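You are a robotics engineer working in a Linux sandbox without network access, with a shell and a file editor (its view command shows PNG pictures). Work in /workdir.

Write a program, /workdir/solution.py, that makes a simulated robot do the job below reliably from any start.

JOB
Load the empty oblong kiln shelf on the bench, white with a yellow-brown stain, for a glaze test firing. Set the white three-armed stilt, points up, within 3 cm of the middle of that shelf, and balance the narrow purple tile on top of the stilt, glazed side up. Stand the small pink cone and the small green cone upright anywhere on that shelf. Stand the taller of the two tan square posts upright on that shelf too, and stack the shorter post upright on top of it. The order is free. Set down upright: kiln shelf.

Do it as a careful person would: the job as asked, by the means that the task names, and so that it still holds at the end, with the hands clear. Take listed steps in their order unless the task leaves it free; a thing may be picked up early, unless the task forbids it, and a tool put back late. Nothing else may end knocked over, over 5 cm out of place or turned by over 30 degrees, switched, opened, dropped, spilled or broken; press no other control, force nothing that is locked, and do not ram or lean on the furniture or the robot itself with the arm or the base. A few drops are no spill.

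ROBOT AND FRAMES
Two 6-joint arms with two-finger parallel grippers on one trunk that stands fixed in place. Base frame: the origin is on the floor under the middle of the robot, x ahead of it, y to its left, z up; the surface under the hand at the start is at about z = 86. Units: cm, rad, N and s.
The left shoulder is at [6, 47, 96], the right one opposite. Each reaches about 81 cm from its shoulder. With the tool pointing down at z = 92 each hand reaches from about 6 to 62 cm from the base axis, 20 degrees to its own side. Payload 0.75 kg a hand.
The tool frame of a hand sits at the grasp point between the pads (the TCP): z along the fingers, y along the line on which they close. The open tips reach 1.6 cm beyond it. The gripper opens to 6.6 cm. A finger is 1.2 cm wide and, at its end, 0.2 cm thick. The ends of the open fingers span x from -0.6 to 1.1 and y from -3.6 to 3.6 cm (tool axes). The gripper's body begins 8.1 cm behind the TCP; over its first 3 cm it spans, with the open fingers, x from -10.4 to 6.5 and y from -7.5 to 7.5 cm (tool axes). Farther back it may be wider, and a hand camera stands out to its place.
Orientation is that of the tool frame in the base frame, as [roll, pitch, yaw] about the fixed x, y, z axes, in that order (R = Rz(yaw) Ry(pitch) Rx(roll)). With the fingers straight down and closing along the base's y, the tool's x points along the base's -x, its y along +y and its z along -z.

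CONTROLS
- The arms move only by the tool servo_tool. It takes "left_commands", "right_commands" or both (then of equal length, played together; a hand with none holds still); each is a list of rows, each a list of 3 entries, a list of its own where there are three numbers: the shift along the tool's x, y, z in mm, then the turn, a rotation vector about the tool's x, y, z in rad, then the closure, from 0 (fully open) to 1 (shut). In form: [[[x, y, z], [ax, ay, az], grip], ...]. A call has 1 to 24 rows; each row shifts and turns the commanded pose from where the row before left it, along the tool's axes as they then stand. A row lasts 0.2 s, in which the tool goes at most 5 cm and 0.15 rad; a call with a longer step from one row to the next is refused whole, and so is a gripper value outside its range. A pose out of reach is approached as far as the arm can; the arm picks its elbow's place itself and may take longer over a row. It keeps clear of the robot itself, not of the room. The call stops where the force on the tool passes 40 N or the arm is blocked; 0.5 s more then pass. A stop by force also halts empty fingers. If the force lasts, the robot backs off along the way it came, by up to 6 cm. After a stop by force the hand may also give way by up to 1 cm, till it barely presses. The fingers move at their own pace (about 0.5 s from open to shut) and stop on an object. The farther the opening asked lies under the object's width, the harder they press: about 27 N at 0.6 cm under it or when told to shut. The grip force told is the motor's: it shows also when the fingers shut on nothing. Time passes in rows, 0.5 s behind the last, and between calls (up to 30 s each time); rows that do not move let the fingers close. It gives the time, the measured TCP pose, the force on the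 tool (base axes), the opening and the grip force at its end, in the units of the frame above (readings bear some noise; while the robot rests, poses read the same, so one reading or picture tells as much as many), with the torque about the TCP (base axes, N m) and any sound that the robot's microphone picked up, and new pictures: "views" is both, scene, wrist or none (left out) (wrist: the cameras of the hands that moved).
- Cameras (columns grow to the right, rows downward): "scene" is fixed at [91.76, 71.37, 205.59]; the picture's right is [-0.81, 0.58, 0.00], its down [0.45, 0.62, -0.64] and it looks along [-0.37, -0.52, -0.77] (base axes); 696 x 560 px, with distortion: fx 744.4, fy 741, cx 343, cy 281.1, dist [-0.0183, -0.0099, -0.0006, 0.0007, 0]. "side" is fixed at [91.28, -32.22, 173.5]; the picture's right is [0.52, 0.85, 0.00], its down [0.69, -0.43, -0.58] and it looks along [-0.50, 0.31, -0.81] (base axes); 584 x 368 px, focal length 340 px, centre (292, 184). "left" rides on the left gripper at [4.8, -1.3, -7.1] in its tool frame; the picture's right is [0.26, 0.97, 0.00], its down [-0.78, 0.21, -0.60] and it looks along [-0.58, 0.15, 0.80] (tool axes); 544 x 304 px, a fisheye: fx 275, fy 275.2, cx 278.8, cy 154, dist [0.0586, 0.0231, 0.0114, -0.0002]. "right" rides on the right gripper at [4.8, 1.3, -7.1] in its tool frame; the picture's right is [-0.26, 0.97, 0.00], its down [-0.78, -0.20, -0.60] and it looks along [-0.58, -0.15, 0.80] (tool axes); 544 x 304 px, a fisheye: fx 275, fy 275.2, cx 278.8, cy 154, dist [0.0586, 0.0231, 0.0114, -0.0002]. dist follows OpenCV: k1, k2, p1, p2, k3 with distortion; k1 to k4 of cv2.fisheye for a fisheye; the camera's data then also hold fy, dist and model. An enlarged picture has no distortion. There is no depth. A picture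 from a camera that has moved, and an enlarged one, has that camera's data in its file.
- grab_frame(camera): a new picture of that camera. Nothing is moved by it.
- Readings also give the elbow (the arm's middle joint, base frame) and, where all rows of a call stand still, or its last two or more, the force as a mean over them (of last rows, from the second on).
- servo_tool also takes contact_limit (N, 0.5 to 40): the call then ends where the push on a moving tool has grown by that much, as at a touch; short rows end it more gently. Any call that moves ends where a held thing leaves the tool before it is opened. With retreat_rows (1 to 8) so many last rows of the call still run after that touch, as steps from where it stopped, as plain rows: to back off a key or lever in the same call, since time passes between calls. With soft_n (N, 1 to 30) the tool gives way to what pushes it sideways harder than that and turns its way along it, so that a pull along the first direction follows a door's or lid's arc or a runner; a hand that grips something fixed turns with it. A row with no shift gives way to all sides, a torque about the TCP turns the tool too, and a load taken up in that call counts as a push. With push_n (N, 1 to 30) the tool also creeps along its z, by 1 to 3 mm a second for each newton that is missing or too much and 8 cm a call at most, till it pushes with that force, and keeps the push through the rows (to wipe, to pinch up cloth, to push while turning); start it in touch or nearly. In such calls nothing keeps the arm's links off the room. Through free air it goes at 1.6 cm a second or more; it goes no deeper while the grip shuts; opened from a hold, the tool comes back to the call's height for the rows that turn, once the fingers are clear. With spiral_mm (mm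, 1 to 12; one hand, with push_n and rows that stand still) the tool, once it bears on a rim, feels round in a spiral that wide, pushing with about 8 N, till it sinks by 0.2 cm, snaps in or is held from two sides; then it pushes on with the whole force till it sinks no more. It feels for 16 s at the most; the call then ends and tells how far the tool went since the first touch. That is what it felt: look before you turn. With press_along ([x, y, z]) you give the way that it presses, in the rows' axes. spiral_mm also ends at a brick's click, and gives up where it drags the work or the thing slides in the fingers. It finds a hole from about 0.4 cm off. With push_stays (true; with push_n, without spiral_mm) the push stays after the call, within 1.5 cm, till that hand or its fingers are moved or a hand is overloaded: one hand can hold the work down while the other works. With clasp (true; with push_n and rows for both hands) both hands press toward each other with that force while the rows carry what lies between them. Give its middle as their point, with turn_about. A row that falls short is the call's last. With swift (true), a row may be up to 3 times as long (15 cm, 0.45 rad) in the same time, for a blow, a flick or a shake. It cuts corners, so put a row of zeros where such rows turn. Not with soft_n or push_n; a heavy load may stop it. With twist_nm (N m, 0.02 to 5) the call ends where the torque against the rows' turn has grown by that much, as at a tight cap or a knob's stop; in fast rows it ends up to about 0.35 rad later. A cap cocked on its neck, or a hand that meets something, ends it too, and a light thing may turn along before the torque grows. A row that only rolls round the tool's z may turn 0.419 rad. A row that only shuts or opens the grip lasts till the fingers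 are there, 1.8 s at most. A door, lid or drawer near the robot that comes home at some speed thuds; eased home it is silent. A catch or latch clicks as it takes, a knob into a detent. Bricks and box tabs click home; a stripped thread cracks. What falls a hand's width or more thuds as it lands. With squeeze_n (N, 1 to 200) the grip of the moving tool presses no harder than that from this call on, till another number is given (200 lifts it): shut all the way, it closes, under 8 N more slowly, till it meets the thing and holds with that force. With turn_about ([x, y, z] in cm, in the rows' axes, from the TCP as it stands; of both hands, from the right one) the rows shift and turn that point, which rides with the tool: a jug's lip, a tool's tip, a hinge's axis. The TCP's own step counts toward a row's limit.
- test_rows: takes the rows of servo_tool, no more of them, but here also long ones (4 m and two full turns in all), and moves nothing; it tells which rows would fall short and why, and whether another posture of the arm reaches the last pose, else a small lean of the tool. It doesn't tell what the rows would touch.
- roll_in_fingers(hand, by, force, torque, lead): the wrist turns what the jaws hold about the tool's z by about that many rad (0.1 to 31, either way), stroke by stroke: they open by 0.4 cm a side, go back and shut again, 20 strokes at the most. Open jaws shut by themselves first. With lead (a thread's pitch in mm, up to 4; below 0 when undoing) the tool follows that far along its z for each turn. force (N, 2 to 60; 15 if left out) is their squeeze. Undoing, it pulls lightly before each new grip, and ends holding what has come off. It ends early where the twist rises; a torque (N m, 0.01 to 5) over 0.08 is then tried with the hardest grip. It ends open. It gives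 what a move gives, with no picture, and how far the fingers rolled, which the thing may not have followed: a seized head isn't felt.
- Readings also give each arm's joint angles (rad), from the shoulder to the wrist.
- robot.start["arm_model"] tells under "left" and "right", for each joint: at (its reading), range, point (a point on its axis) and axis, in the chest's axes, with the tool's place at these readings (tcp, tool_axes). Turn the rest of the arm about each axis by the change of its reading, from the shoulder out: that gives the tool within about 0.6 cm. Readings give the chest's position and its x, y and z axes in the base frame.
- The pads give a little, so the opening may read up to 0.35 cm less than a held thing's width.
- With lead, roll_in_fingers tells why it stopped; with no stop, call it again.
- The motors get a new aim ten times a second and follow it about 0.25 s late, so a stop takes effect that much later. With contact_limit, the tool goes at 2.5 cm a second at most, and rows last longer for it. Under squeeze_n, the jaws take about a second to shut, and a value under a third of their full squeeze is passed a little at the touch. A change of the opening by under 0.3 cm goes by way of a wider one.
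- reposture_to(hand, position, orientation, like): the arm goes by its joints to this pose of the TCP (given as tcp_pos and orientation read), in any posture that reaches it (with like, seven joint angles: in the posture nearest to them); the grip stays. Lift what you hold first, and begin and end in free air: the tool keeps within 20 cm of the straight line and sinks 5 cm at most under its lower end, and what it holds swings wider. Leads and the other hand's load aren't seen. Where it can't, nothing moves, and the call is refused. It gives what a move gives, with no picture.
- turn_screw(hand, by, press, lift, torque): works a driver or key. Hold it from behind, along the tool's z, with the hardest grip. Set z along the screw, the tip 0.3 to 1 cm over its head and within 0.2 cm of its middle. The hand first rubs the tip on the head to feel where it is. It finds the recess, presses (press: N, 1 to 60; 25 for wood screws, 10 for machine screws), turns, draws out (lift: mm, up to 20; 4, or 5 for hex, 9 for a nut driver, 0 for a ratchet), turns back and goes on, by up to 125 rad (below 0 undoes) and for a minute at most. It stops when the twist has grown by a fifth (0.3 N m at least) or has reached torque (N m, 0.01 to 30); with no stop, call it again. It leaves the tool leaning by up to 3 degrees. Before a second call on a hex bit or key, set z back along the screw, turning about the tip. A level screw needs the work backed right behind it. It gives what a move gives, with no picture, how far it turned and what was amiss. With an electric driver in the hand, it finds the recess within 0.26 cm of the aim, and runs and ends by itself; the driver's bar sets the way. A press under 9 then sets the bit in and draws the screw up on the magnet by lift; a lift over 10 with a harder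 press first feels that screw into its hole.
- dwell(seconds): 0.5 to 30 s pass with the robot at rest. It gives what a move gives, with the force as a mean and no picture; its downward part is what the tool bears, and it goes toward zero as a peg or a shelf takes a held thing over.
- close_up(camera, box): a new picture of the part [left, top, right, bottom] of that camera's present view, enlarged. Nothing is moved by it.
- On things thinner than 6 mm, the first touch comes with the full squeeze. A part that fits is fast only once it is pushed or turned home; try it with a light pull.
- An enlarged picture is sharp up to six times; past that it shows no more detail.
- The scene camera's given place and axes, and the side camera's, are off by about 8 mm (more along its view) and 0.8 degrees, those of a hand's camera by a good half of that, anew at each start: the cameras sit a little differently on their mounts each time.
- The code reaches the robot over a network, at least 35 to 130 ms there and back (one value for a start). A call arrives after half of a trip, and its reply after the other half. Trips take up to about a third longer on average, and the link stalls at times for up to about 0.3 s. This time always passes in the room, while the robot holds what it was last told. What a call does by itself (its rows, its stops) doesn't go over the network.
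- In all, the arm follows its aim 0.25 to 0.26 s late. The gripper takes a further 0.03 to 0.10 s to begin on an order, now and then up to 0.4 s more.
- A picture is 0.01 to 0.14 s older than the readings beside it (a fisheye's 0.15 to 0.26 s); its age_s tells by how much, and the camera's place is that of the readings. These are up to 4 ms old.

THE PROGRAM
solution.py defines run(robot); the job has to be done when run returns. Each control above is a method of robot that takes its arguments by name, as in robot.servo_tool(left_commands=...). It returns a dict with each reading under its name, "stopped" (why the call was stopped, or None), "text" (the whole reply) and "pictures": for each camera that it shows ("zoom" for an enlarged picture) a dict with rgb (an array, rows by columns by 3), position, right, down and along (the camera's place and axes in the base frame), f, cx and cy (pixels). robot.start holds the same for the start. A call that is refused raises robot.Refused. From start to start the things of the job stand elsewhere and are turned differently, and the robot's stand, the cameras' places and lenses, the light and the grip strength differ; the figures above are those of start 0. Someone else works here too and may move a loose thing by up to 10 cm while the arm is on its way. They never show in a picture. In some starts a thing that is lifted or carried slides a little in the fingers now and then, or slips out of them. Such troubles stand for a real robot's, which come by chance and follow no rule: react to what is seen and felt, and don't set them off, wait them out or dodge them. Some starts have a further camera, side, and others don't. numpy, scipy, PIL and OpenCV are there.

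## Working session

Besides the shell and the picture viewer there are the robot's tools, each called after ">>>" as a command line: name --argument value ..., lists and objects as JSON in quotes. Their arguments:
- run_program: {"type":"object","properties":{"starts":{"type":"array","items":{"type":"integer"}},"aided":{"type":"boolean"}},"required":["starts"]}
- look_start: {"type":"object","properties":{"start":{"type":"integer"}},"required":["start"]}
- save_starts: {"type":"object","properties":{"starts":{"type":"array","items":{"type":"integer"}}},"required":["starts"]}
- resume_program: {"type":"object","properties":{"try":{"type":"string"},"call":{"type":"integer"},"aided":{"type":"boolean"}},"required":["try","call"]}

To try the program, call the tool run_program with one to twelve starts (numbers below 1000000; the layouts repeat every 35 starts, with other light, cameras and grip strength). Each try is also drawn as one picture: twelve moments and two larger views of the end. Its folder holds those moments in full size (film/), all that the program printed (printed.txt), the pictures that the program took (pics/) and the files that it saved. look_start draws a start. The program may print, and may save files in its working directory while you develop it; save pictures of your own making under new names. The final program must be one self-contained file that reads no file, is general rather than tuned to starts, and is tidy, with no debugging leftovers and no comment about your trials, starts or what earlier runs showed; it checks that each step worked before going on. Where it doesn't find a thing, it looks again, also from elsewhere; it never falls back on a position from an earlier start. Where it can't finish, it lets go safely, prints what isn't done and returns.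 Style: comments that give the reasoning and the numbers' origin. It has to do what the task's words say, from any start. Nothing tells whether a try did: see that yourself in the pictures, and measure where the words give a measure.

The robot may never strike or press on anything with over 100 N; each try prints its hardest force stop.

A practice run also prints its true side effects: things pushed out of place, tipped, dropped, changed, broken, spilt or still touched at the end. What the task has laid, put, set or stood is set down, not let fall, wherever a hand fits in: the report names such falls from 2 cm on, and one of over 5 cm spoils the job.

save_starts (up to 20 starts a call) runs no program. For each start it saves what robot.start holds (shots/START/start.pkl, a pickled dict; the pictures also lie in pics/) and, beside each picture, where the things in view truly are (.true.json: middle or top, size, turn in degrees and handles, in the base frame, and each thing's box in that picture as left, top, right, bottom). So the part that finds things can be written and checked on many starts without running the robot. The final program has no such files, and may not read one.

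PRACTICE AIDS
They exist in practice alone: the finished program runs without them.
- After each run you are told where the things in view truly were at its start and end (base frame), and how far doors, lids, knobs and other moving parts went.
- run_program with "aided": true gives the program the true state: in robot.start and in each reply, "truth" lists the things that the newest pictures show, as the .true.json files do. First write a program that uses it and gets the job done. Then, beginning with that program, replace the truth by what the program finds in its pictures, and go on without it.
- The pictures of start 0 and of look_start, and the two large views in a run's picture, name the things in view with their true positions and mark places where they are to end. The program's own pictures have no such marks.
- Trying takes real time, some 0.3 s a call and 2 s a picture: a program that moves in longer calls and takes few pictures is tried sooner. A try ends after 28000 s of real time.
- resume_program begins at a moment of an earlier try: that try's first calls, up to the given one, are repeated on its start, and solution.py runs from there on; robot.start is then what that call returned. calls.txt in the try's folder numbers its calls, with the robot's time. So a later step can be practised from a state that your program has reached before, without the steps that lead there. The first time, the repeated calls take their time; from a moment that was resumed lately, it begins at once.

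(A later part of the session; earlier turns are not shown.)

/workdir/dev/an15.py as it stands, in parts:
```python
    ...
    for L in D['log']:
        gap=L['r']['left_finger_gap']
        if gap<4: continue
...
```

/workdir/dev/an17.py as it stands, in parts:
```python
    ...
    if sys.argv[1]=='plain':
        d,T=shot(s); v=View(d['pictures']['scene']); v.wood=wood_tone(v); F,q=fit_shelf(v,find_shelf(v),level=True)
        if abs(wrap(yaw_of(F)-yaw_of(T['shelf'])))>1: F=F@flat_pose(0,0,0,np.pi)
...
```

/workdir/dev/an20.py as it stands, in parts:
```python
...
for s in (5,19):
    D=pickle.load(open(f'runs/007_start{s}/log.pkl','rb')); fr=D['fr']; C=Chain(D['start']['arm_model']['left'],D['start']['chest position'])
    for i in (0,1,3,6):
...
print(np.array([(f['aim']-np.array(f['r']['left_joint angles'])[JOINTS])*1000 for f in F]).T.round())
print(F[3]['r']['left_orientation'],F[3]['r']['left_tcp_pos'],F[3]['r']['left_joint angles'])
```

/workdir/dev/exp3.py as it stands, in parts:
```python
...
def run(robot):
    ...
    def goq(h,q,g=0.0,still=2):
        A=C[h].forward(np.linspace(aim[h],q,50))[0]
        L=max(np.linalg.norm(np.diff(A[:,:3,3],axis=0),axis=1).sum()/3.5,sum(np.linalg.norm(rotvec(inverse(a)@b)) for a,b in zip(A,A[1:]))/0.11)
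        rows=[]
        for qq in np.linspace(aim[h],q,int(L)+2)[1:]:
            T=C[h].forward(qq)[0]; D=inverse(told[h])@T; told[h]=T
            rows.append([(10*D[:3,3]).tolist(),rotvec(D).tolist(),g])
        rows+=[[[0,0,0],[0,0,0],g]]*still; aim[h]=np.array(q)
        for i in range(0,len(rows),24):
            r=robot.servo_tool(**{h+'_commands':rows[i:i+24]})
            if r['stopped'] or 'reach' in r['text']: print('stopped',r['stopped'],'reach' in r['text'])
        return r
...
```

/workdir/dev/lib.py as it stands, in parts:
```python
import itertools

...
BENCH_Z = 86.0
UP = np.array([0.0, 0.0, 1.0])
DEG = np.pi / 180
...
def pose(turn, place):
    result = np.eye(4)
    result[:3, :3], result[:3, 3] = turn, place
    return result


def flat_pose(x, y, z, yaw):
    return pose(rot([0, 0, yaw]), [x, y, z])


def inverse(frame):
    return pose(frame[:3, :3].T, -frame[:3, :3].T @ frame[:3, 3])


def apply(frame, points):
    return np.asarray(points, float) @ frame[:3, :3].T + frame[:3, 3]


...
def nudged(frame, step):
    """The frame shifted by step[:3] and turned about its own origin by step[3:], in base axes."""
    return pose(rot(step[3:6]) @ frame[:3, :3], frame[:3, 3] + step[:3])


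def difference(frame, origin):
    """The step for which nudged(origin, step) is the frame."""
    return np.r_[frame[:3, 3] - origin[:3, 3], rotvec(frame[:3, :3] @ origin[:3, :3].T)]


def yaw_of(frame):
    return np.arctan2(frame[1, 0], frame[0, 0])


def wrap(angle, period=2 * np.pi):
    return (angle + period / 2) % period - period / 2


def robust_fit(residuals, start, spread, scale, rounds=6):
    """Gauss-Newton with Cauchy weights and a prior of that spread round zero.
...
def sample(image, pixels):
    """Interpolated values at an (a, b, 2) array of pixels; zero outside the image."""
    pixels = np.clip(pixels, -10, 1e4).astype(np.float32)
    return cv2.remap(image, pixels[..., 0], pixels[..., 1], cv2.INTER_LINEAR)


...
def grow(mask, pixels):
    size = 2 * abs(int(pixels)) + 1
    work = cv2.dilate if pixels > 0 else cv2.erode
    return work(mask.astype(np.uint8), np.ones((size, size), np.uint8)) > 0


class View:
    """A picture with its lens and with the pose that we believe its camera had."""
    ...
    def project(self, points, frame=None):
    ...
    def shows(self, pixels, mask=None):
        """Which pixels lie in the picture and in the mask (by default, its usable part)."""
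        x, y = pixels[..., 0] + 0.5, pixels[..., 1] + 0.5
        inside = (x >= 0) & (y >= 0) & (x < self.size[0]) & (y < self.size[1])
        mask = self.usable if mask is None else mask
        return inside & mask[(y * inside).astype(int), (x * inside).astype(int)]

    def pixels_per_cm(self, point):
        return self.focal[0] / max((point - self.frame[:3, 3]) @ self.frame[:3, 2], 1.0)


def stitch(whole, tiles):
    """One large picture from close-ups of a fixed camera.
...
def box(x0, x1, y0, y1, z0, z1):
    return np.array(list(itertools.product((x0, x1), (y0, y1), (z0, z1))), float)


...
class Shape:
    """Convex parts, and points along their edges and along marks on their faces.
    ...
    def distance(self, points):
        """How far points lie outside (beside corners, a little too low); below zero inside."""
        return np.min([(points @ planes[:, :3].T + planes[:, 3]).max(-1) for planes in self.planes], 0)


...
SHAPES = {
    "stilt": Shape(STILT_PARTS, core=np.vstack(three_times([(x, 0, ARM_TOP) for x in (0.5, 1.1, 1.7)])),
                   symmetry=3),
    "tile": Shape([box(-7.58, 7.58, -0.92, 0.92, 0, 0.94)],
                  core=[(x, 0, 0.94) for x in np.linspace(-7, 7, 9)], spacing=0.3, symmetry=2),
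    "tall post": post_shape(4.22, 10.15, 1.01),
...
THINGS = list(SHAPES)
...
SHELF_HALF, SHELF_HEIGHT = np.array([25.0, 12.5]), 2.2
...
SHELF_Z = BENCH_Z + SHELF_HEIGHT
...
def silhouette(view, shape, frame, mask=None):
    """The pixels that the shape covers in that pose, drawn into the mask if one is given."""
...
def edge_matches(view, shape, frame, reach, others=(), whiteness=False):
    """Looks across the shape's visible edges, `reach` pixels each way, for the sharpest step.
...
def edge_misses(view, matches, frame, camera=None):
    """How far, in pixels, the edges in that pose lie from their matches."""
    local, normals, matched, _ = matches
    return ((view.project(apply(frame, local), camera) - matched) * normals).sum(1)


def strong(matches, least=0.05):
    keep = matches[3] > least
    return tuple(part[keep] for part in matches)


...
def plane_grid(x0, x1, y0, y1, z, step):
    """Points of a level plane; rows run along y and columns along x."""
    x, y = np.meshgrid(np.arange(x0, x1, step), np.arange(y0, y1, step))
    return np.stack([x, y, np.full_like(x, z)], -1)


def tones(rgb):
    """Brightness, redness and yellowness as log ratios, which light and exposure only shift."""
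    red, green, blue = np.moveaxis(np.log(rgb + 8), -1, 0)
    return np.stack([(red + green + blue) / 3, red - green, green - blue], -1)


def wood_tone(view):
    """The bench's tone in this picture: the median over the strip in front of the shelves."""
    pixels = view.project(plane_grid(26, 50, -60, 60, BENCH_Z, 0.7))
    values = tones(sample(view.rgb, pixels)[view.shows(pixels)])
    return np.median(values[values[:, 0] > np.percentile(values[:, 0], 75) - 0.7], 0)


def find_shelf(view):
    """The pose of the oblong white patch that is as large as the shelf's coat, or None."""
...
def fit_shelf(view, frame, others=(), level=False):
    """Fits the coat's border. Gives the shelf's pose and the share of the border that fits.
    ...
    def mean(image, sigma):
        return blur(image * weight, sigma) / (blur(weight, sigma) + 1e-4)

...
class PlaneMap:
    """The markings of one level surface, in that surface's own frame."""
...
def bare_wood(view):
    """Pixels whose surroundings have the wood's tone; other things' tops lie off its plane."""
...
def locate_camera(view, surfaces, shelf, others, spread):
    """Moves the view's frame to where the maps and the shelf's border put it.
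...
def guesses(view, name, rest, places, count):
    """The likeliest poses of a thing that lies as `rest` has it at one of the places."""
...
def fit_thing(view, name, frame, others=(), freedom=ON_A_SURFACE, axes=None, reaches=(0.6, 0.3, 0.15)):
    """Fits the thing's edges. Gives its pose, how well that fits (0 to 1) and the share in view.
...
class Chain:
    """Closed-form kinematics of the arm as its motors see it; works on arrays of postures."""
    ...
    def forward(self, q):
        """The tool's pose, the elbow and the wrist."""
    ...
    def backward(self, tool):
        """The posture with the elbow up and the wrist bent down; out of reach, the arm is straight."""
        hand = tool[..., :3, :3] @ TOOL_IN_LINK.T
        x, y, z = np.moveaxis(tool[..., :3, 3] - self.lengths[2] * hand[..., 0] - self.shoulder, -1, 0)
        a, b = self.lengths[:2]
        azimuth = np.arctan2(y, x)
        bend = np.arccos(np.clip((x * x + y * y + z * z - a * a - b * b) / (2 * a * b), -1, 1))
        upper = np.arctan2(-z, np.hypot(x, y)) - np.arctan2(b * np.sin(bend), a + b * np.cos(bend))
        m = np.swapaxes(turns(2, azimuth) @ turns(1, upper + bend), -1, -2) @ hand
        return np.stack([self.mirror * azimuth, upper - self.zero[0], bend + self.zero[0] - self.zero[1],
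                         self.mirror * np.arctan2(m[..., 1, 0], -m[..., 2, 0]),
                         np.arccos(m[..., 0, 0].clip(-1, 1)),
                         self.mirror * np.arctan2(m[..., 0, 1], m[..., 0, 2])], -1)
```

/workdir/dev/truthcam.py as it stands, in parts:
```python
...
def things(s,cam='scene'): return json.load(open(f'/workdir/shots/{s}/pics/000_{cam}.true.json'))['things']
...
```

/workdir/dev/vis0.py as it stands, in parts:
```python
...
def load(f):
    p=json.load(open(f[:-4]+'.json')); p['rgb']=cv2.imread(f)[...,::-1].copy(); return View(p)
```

```bash
cd /workdir && cat > dev/build.sh <<'E'
#!/bin/sh
cd /workdir; cat $(LC_ALL=C ls dev/p[0-9A-Z]_*.py) > dev/lib.py; cat dev/lib.py "$@" > solution.py
E
sed -i 's/^import itertools/import functools\nimport itertools\nfrom collections import namedtuple/' dev/p0_base.py
cat > dev/p7_arm.py <<'E'
# ---------------------------------------------------------------------------
# The hand, in its tool frame, measured in close-ups
# ---------------------------------------------------------------------------

OPEN = 6.6
# The pads slope back by 5 degrees, so the fingers hold with the edges of their tips, which are 1 cm
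# long. This is the middle between those edges.
PINCH = np.array([0.35, 0.0, 1.6])
# Slices through a finger: z, the span in x, and the span in y counted from the tip's inner edge.
FINGER = [(1.61, -0.13, 0.83, 0.01, 0.2), (-2.4, -1.55, 1.66, 0.39, 1.9), (-3.6, -2.0, 1.95, 0.5, 2.35),
          (-5.2, -2.75, 2.9, 0.62, 2.6), (-7.5, -2.1, 2.1, 0.7, 2.7)]
# The rail, the wrist and the two camera housings, each with 0.5 cm to spare.
HAND_BODY = [box(-2.7, 2.7, -8, 8, -10.8, -7.2), box(-4.3, 3.3, -3.3, 3.3, -22.5, -10)] + [
    [(x, y, z) for x, z in profile for y in (-2.9, 2.9)] for profile in (
        [(2, -7.5), (5.7, -6.2), (6.9, -8), (5.5, -9.6), (2, -9.6)],
        [(-4, -8.3), (-10.4, -8.8), (-12.1, -12), (-7.6, -14.5), (-2, -13.5)])]


def fingers(gap, slices=FINGER):
    return [[(x, side * (gap / 2 + y), z) for z, x0, x1, y0, y1 in slices for x in (x0, x1) for y in (y0, y1)]
            for side in (-1, 1)]


@functools.cache
def hand_shape(gap):
    return Shape(fingers(gap) + HAND_BODY, spacing=0.55)


def fit_mount(view, gap):
    """Where a hand's camera sits, from the outlines of the open fingers; None if they don't show.

    The view's frame is the camera's given pose in the tool frame, which is off by about 0.5 cm.
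    """
    shape, given = Shape(fingers(gap, FINGER[:2]), spacing=0.12), view.frame
    shape.blunt[:] = True
    best = (0.7, None)
    for start in itertools.product((0, -0.5, 0.5), repeat=2):
        x = np.r_[start, np.zeros(4)]
        for reach in (14, 8, 3):
            view.frame = nudged(given, x)
            matches = edge_matches(view, shape, np.eye(4), reach)
            # The model's cut through the fingers is no real edge.
            matches = tuple(part[matches[0][:, 2] > FINGER[1][0] + 0.05] for part in matches)
            found = strong(matches, 0.2)
            x, _ = robust_fit(lambda p: edge_misses(view, found, np.eye(4), nudged(given, p)), x,
                              [0.5] * 3 + [0.008] * 3, max(0.15 * reach, 0.5), 4)
        close = np.abs(edge_misses(view, found, np.eye(4), nudged(given, x))) < 0.8
        if close.sum() > 60 and close.sum() / len(matches[0]) > best[0]:
            best = (close.sum() / len(matches[0]), nudged(given, x))
        if best[0] > 0.9:
            break
    return best[1]


# ---------------------------------------------------------------------------
# Driving an arm
# ---------------------------------------------------------------------------

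class Trouble(Exception):
    """A step did not go as planned; the job goes on from a fresh look."""


# Half the play that friction leaves between a joint's aim and its angle, found by driving each joint
# to and fro, and taken a little low so that a correction does not overshoot.
FRICTION = np.array([0.002, 0.014, 0.006, 0.002, 0.002, 0.002])
# How far the six joints' zeros and the scene camera's frame (shift, turn) may be off.
CALIBRATION_SPREAD = np.array([0.04, 0.02, 0.02, 0.06, 0.04, 0.05, 2.5, 2.5, 0.2, 0.003, 0.003, 0.015])


class Arm:
    """One arm: what it was last told, what its motors read, and where its tool truly is.

    Postures are motor readings. Poses are in the scene camera's frame, in which the things are known.
    """

    def __init__(self, robot, name):
        self.robot, self.name = robot, name
        self.chain = Chain(robot.start["arm_model"][name], robot.start["chest position"])
        self.read(robot.start)
        self.told, self.grip = self.reading, 0.0
        # Per joint: the way it last went, where it last went on, and what its aim must lead it by.
        self.way, self.anchor, self.lead = np.zeros(6), self.q.copy(), np.zeros(6)
        self.offsets, self.base, self.mount, self.sightings = np.zeros(6), np.eye(4), None, []

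    def read(self, reply):
        turn = Rotation.from_euler("xyz", reply[self.name + "_orientation"]).as_matrix()
        self.reading = pose(turn, reply[self.name + "_tcp_pos"])
        self.q, self.gap = self.chain.backward(self.reading), reply[self.name + "_finger_gap"]

    def tool(self, q=None):
        return self.base @ self.chain.forward((self.q if q is None else q) + self.offsets)[0]

    def posture(self, tool):
        return self.chain.backward(inverse(self.base) @ tool) - self.offsets

    def calibrate(self, tool, covariance):
        """Takes in a sighting of the tool's true pose. The readings' error is a fixed angle a joint."""
        floor = np.diag([0.06] * 3 + [0.0015] * 3) ** 2
        self.sightings.append((self.q, tool, np.linalg.inv(np.linalg.cholesky(covariance + floor))))
        postures = np.array([sighting[0] for sighting in self.sightings])

        def residuals(x):
            tools = nudged(np.eye(4), x[6:]) @ self.chain.forward(postures + x[:6])[0]
            return np.concatenate([weight @ difference(seen, model)
                                   for model, (_, seen, weight) in zip(tools, self.sightings)])

        # Unweighted rounds first: at the outset every sighting looks like an outlier.
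        x, _ = robust_fit(lambda p: residuals(p) / 5, np.zeros(12), CALIBRATION_SPREAD, 10, 1)
        x, _ = robust_fit(residuals, x, CALIBRATION_SPREAD, 1.5, 6)
        self.offsets, self.base = x[:6], nudged(np.eye(4), x[6:])
        # What is left, such as the bending under a load, holds near this posture.
        model = self.tool()
        rest = floor @ np.linalg.solve(floor + covariance, difference(tool, model))
        self.base = nudged(model, rest) @ inverse(model) @ self.base

    def send(self, rows):
        for first in range(0, len(rows), 24):
            reply = self.robot.servo_tool(**{self.name + "_commands": rows[first:first + 24]})
            self.read(reply)
            if reply["stopped"] or "out of reach" in reply["text"]:
                # The robot now counts further rows from where the tool is.
                self.told, self.anchor = self.reading, self.q.copy()
                raise Trouble(reply["stopped"] or f"the {self.name} arm fell short")

    def rest_rows(self, count):
        return [[[0, 0, 0], [0, 0, 0], self.grip]] * count

    def play(self, postures, rest):
        """One row a posture. Each joint is aimed beyond it by the friction of the way it goes."""
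        rows = []
        for q in postures:
            # A step of the encoders, 1.5 mrad, is no reason to turn round.
            moved = np.abs(q - self.anchor) > 0.0016
            self.way[moved], self.anchor[moved] = np.sign(q - self.anchor)[moved], q[moved]
            aim = q + self.lead + self.way * FRICTION
            # The shoulder sags by about 0.3 mrad for each cm that the wrist is out beyond 25.
            aim[1] -= 3e-4 * (np.linalg.norm((self.chain.forward(q)[2] - self.chain.shoulder)[:2]) - 25)
            target = self.chain.forward(aim)[0]
            step = difference(target, self.told)
            parts = int(max(np.linalg.norm(step[:3]) / 4.9, np.linalg.norm(step[3:]) / 0.147)) + 1
            for _ in range(parts):
                axes = self.told[:3, :3].T
                rows.append([(10 * axes @ step[:3] / parts).tolist(), (axes @ step[3:] / parts).tolist(), self.grip])
                self.told = nudged(self.told, step / parts)
        self.send(rows + self.rest_rows(rest))

    def follow(self, path, speed, rest=0):
        """Along closely spaced postures, easing in and out, at up to `speed` cm/s or 0.03 rad a cm."""
        tools = self.chain.forward(path)[0]
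        steps = np.array([difference(b, a) for a, b in zip(tools, tools[1:])])
        lengths = np.r_[0, np.cumsum(1e-6 + np.maximum(np.linalg.norm(steps[:, :3], axis=1),
                                                       np.linalg.norm(steps[:, 3:], axis=1) / 0.03))]
        # Easing makes the fastest row 1.5 times the mean; a long way is split over calls.
        rows = 1.5 * lengths[-1] / (0.2 * speed)
        calls = int(rows / 19) + 1
        share = np.linspace(0, 1, int(rows / calls) + 3)[1:]
        for call in range(calls):
            at = (call + share ** 2 * (3 - 2 * share)) / calls * lengths[-1]
            postures = np.array([np.interp(at, lengths, joint) for joint in path.T]).T
            self.play(postures, rest if call == calls - 1 else 1)
            self.lead += 0.8 * (postures[-1] - self.q).clip(-0.02, 0.02) * (rest > 0 and call == calls - 1)

    def line(self, tool):
        """Postures along the straight way from where the tool is to that pose."""
        start = self.tool()
        step = difference(tool, start)
        return self.posture(np.array([nudged(start, share * step) for share in np.linspace(0, 1, 12)]))

    def miss(self, tool):
        """From where the fingertips are to where that pose has them."""
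        return apply(tool, PINCH) - apply(self.tool(), PINCH)

    def move(self, tool, speed=6.0, within=0.4, tries=3):
        """Straight to the pose, then corrected till the fingertips are within that many cm of it."""
        self.follow(self.line(tool), speed, 2)
        goal = self.posture(tool)
        for _ in range(tries):
            if np.linalg.norm(self.miss(tool)) < within:
                break
            self.play([goal], 2)
            self.lead += 0.8 * (goal - self.q).clip(-0.02, 0.02)

    def open_to(self, gap):
        self.grip = float(np.clip(1 - gap / OPEN, 0, 1))
        self.send(self.rest_rows(3))

    def picture(self):
        """A wide view from the hand, without distortion, with the fingers masked."""
        # The picture is up to 0.26 s old, and the arm creeps for about a second after a move.
        self.send(self.rest_rows(1))
        view = View(self.robot.close_up(camera=self.name, box=[60, 0, 484, 304])["pictures"]["zoom"])
        view.frame = given = inverse(self.reading) @ view.frame
        if self.mount is None and self.gap > 6:
            self.mount = fit_mount(view, self.gap)
        view.frame = given if self.mount is None else self.mount
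        hand = grow(silhouette(view, hand_shape(round(self.gap, 1)), np.eye(4)), 4)
        view.usable = ~grow(hand & (view.smooth.max(-1) < 75), 3)
        view.frame = self.tool() @ view.frame
        return view


E
cat > dev/p8_world.py <<'E'
# ---------------------------------------------------------------------------
# What is known of the bench
# ---------------------------------------------------------------------------

UPRIGHT = np.eye(4)
SUPPORT = {"tile": "stilt", "short post": "tall post"}
# A right fit scores 0.75 to 1, and a fit to anything else rarely above 0.55.
STILL_THERE, FOUND = 0.55, 0.68


class World:
    """The poses of the shelf and the things, kept up to date from the cameras."""

    def __init__(self, robot):
        self.robot = robot
        self.shelf = self.scene_frame = self.wood_map = self.coat_map = None
        self.things, self.last_seen = {}, {}

    def solids(self, *without):
        return [(SHAPES[name], frame) for name, frame in self.things.items() if name not in without]

    def on_shelf(self, points, margin=0.0):
        return (np.abs(apply(inverse(self.shelf), points)[..., :2]) < SHELF_HALF - margin).all(-1)

    def places(self, middle, radius):
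        """Points of the bench and the shelf's top round the middle."""
        x, y = np.round(middle[:2])
        grid = plane_grid(max(x - radius, 18), x + radius, y - radius, y + radius, BENCH_Z, 0.5).reshape(-1, 3)
        grid[self.on_shelf(grid), 2] = SHELF_Z
        return grid[np.linalg.norm(grid[:, :2] - middle[:2], axis=1) < radius]

    def set_tone(self, view):
        """Sets the wood's tone in this view, from the wood and the shelf's coat that it shows."""
        wood = self.wood_map.points[::10, ::10][self.wood_map.known[::10, ::10]]
        coat = apply(self.shelf, self.coat_map.points[::10, ::10].reshape(-1, 3))
        points = np.vstack([wood, coat])
        pixels = view.project(points)
        values = tones(sample(view.smooth, pixels[None])[0])
        values[len(wood):] -= [0.34, -0.125, -0.16]
        away = np.linalg.norm(points - view.frame[:3, 3], axis=1)
        seen = view.shows(pixels) & ((points - view.frame[:3, 3]) @ view.frame[:3, 2] > 2)
        near = seen & (away < away[seen].min(initial=1e3) + 30)
        view.wood = np.median(values[near], 0) if near.any() else tones(np.median(view.rgb, (0, 1)))

    def scene(self, middle=None, radius=14):
        """The scene camera's picture, or its close-up round a point; None if that is out of view."""
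        if middle is None:
            view = View(self.robot.grab_frame(camera="scene")["pictures"]["scene"])
        else:
            whole = View(self.robot.start["pictures"]["scene"])
            whole.frame = self.scene_frame
            centre, half = whole.project(middle), int(radius * whole.pixels_per_cm(middle))
            if not whole.shows(centre):
                return None
            corner = np.clip(centre - half, 0, whole.size - 2 * half).astype(int)
            reply = self.robot.close_up(camera="scene", box=[*corner.tolist(), *(corner + 2 * half).tolist()])
            view = View(reply["pictures"]["zoom"])
        view.frame = self.scene_frame
        self.set_tone(view)
        return view

    def sharp_scene(self):
        """The scene camera's whole view at three times its plain sharpness."""
        whole = View(self.robot.grab_frame(camera="scene")["pictures"]["scene"])
        size = (whole.size * 0.345).astype(int)
        corners = [((whole.size - size) * share).astype(int) for share in itertools.product((0, 0.5, 1), repeat=2)]
        return stitch(whole, [View(self.robot.close_up(
            camera="scene", box=[*corner.tolist(), *(corner + size).tolist()])["pictures"]["zoom"])
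            for corner in corners])

    def map_bench(self):
        """Finds the shelf and the things, and maps the markings of bench and shelf."""
        view = self.sharp_scene()
        rough = find_shelf(view)
        if rough is None:
            raise Trouble("the shelf is not in sight")
        self.shelf, share = fit_shelf(view, rough, level=True)
        if share < 0.4:
            raise Trouble("the shelf's border does not show")
        self.scene_frame, view.wood = view.frame, wood_tone(view)
        # Loose things are mostly in the strip before the shelves; the rest is searched if need be.
        places = self.places(np.array([40, 0]), 75)
        for where in (places[(places[:, 0] < 52) & (places[:, 2] == BENCH_Z)], places):
            for name in THINGS:
                if name not in self.things:
                    self.search(view, name, where)
        free = view.usable & ~self.covered(view)
        shelf = grow(silhouette(view, SHAPES["shelf"], self.shelf), 4)
        self.wood_map = PlaneMap(view, np.eye(4), (24, 100, -80, 80), BENCH_Z, free & ~shelf & bare_wood(view))
        self.coat_map = PlaneMap(view, self.shelf, (-23.8, 23.8, -11.7, 11.7), SHELF_HEIGHT, free)

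    def covered(self, view):
        mask = np.zeros(view.usable.shape, np.uint8)
        for shape, frame in self.solids():
            silhouette(view, shape, frame, mask)
        return grow(mask, 4)

    def look(self, arm):
        """A view from the hand. Where the maps tell its place, that corrects the arm's calibration."""
        view = arm.picture()
        believed = view.frame
        # Before the first sighting the camera may be 5 cm and 7 degrees off, later hardly at all.
        spread = np.array([2, 2, 1, 0.05, 0.05, 0.05]) * [1, 0.6, 0.4, 0.2][min(len(arm.sightings), 3)]
        covariance = locate_camera(view, [
            (self.wood_map, np.eye(4), lambda v: v.usable & ~self.covered(v)
             & ~grow(silhouette(v, SHAPES["shelf"], self.shelf), 4)),
            (self.coat_map, self.shelf, lambda v: v.usable & ~self.covered(v))], self.shelf, self.solids(), spread)
        if covariance is not None and arm.mount is not None:
            # The camera's uncertain turn also shifts the tool, which lies some way before it.
            tool = view.frame @ inverse(arm.mount)
            lever = np.eye(6)
            lever[:3, 3:] = np.cross(np.eye(3), tool[:3, 3] - view.frame[:3, 3]).T
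            arm.calibrate(tool, lever @ covariance @ lever.T)
            believed = arm.tool() @ arm.mount
        view.frame = believed
        self.set_tone(view)
        return view

    def note(self, name, frame):
        self.things[name] = self.last_seen[name] = frame

    def search(self, view, name, places):
        """Looks for a thing at those places; tells whether it is there."""
        others = self.solids(name)
        fits = [fit_thing(view, name, guess, others) for guess in guesses(view, name, UPRIGHT, places, 5)]
        for frame, quality, share in sorted(fits, key=lambda fit: -fit[1]):
            middle = apply(frame, SHAPES[name].core).mean(0)
            taken = any(shape.distance(apply(inverse(other), middle)) < 0.5 for shape, other in others)
            if quality > FOUND and share > 0.4 and not taken:
                self.note(name, frame)
                return True
        return False

    def check(self, view, name, finest=0.0):
        """Whether a thing is still in its place; None if the view can't tell.

        Its pose is corrected, unless by less than `finest` cm, which a coarse view can't judge.
        """
        known, others = self.things[name], self.solids(name)
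        # From afar a cone looks much the same turned half round.
        starts = [known] + [known @ flat_pose(0, 0, 0, np.pi)] * ("cone" in name and not finest and known[2, 2] > 0.9)
        frame, quality, share = max((fit_thing(view, name, start, others) for start in starts),
                                    key=lambda fit: fit[1])
        if share < 0.3:
            return None
        if quality > STILL_THERE and displacement(name, frame, known) >= finest:
            self.note(name, frame)
        return quality > STILL_THERE

    def refresh(self, view, names, finest=0.0):
        """Checks those things, and looks round for any that is gone: it may have been moved by 10 cm."""
        for name in names:
            if name in self.things and self.check(view, name, finest) is False:
                del self.things[name]
                self.search(view, name, self.places(self.last_seen[name][:3, 3], 13))

    def loaded(self, name):
        """Whether another thing lies on this one."""
        frame = self.things[name]
        return any(np.linalg.norm((other - frame)[:2, 3]) < 2.5 and other[2, 3] > frame[2, 3] + 0.6
                   for other in self.things.values())

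    def survey(self):
        """Checks everything with the scene camera, close up where the plain picture leaves a doubt."""
        view = self.scene()
        self.follow_shelf(view)
        for name in sorted(self.last_seen, key=lambda name: -self.last_seen[name][2, 3]):
            if name in self.things and (self.loaded(name) or self.check(view, name, 0.6) is not False):
                continue
            near = self.scene(self.last_seen[name][:3, 3] + 2 * UP)
            if near is not None and name in self.things:
                self.refresh(near, [name], 0.3)
            elif near is not None:
                self.search(near, name, self.places(self.last_seen[name][:3, 3], 13))

    def follow_shelf(self, view):
        """If the shelf has been pushed, moves it, and what is on it, to its new place."""
        frame, share = fit_shelf(view, self.shelf, self.solids())
        rough = find_shelf(view) if share < 0.5 else None
        if rough is not None:
            # The search knows no difference between the shelf's two ends; the map does.
            flipped = abs(wrap(yaw_of(rough) - yaw_of(self.shelf))) > np.pi / 2
            frame, share = fit_shelf(view, rough @ flat_pose(0, 0, 0, np.pi * flipped), self.solids())
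        if share >= 0.5 and displacement("shelf", frame, self.shelf) > 0.5:
            for name, thing in list(self.things.items()):
                if self.on_shelf(thing[:3, 3]):
                    self.note(name, frame @ inverse(self.shelf) @ thing)
            self.shelf = frame


def displacement(name, frame, other):
    """The farthest that any corner of the thing lies from its place in the other pose."""
    corners = SHAPES[name].corners
    return np.linalg.norm(apply(frame, corners) - apply(other, corners), axis=1).max()


E
dev/build.sh; cat > dev/an21.py <<'E'
from devu import *
def read_pose(r,h): return pose(Rotation.from_euler('xyz',r[h+'_orientation']).as_matrix(),r[h+'_tcp_pos'])
for run,ss in (('006',(7,11,20,21,29,31)),('007',(5,19))):
  for s in ss:
    D=pickle.load(open(f'runs/{run}_start{s}/log.pkl','rb'))
    for h in ('left','right'):
        R=[];t=time.time()
        for L in [L for L in D['log'] if L['h']==h and L['r'][h+'_finger_gap']>6][::3][:4]:
            w=View(L['pic']); w.frame=g=inverse(read_pose(L['r'],h))@w.frame; m=fit_mount(w,L['r'][h+'_finger_gap'])
            R.append(np.full(6,np.nan) if m is None else difference(m,g)/np.r_[[1]*3,[DEG]*3])
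        if R: print(s,h,np.nanmean(R,0),np.nanstd(R,0),np.isnan(R)[:,0].sum(),round((time.time()-t)/len(R),1))
E
python dev/an21.py
```

```text
7 right [ 0.24  0.35 -0.38  0.29  0.27 -0.2 ] [0.01 0.02 0.01 0.07 0.05 0.06] 0 0.1
11 left [-0.58 -0.37  0.23  0.03 -0.41  0.01] [0.06 0.06 0.04 0.02 0.02 0.02] 0 0.2
11 right [ 0.12 -0.1   0.36  0.02  0.09  0.1 ] [0.02 0.03 0.01 0.08 0.04 0.08] 0 0.1
20 right [ 0.73 -0.27 -0.68 -0.51  0.05 -1.41] [0.03 0.01 0.01 0.02 0.02 0.05] 0 0.2
21 left [-0.19 -0.41  0.02 -0.12 -0.43 -0.1 ] [0.1  0.05 0.03 0.05 0.08 0.07] 0 0.1
21 right [ 0.02 -0.36 -0.44  0.29 -0.04 -0.1 ] [0.02 0.02 0.01 0.09 0.08 0.02] 0 0.1
29 left [ 0.13 -0.49  0.16 -0.24 -0.06 -0.37] [0.05 0.04 0.04 0.08 0.02 0.05] 0 0.1
29 right [ 0.11  0.6   0.14  0.11 -0.01 -0.01] [0.02 0.01 0.04 0.06 0.08 0.06] 0 0.1
31 left [ 0.06 -0.23 -0.2   0.06  0.21 -0.25] [0.1  0.06 0.01 0.08 0.02 0.04] 0 0.1
31 right [ 0.3   0.05  0.11  0.09  0.21 -0.27] [0.02 0.04 0.02 0.09 0.05 0.06] 0 0.1
5 left [ 0.25 -0.04 -0.5   0.31  0.36 -0.16] [0.14 0.06 0.04 0.03 0.07 0.08] 0 0.1
19 left [-0.18  0.22 -0.22  0.32 -0.11 -0.2 ] [0.05 0.12 0.05 0.04 0.05 0.06] 0 0.1
```

```bash
cd /workdir && sed -i 's/R.append(np.full(6,np.nan) if m is None else difference(m,g)/g0=g if not R else g0; R.append(np.full(6,np.nan) if m is None else difference(m,g0)/' dev/an21.py && python dev/an21.py
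```

```text
7 right [ 0.22  0.36 -0.38  0.32  0.2  -0.16] [0.   0.01 0.01 0.04 0.02 0.05] 0 0.1
11 left [-0.53 -0.34  0.26  0.07 -0.42  0.  ] [0.01 0.01 0.03 0.01 0.02 0.04] 0 0.2
11 right [ 0.1  -0.1   0.38 -0.    0.1   0.09] [0.02 0.02 0.03 0.09 0.07 0.08] 0 0.1
20 right [ 0.72 -0.27 -0.67 -0.56  0.06 -1.46] [0.   0.   0.   0.02 0.01 0.02] 0 0.2
21 left [-0.21 -0.46  0.   -0.13 -0.49 -0.13] [0.01 0.01 0.02 0.05 0.05 0.04] 0 0.1
21 right [ 0.03 -0.37 -0.43  0.25 -0.03 -0.09] [0.01 0.01 0.01 0.02 0.04 0.03] 0 0.1
29 left [ 0.12 -0.49  0.14 -0.24 -0.01 -0.38] [0.02 0.01 0.06 0.04 0.04 0.02] 0 0.1
29 right [ 0.13  0.61  0.17  0.1  -0.09  0.02] [0.   0.01 0.   0.02 0.01 0.02] 0 0.1
31 left [-0.01 -0.21 -0.21  0.09  0.23 -0.29] [0.   0.01 0.02 0.05 0.03 0.04] 0 0.1
31 right [ 0.3   0.08  0.09  0.05  0.22 -0.25] [0.01 0.01 0.02 0.04 0.01 0.06] 0 0.1
5 left [ 0.31 -0.13 -0.5   0.29  0.33 -0.11] [0.01 0.01 0.01 0.07 0.06 0.04] 0 0.1
19 left [-0.27  0.27 -0.24  0.37 -0.06 -0.16] [0.01 0.01 0.02 0.04 0.04 0.03] 0 0.1
```

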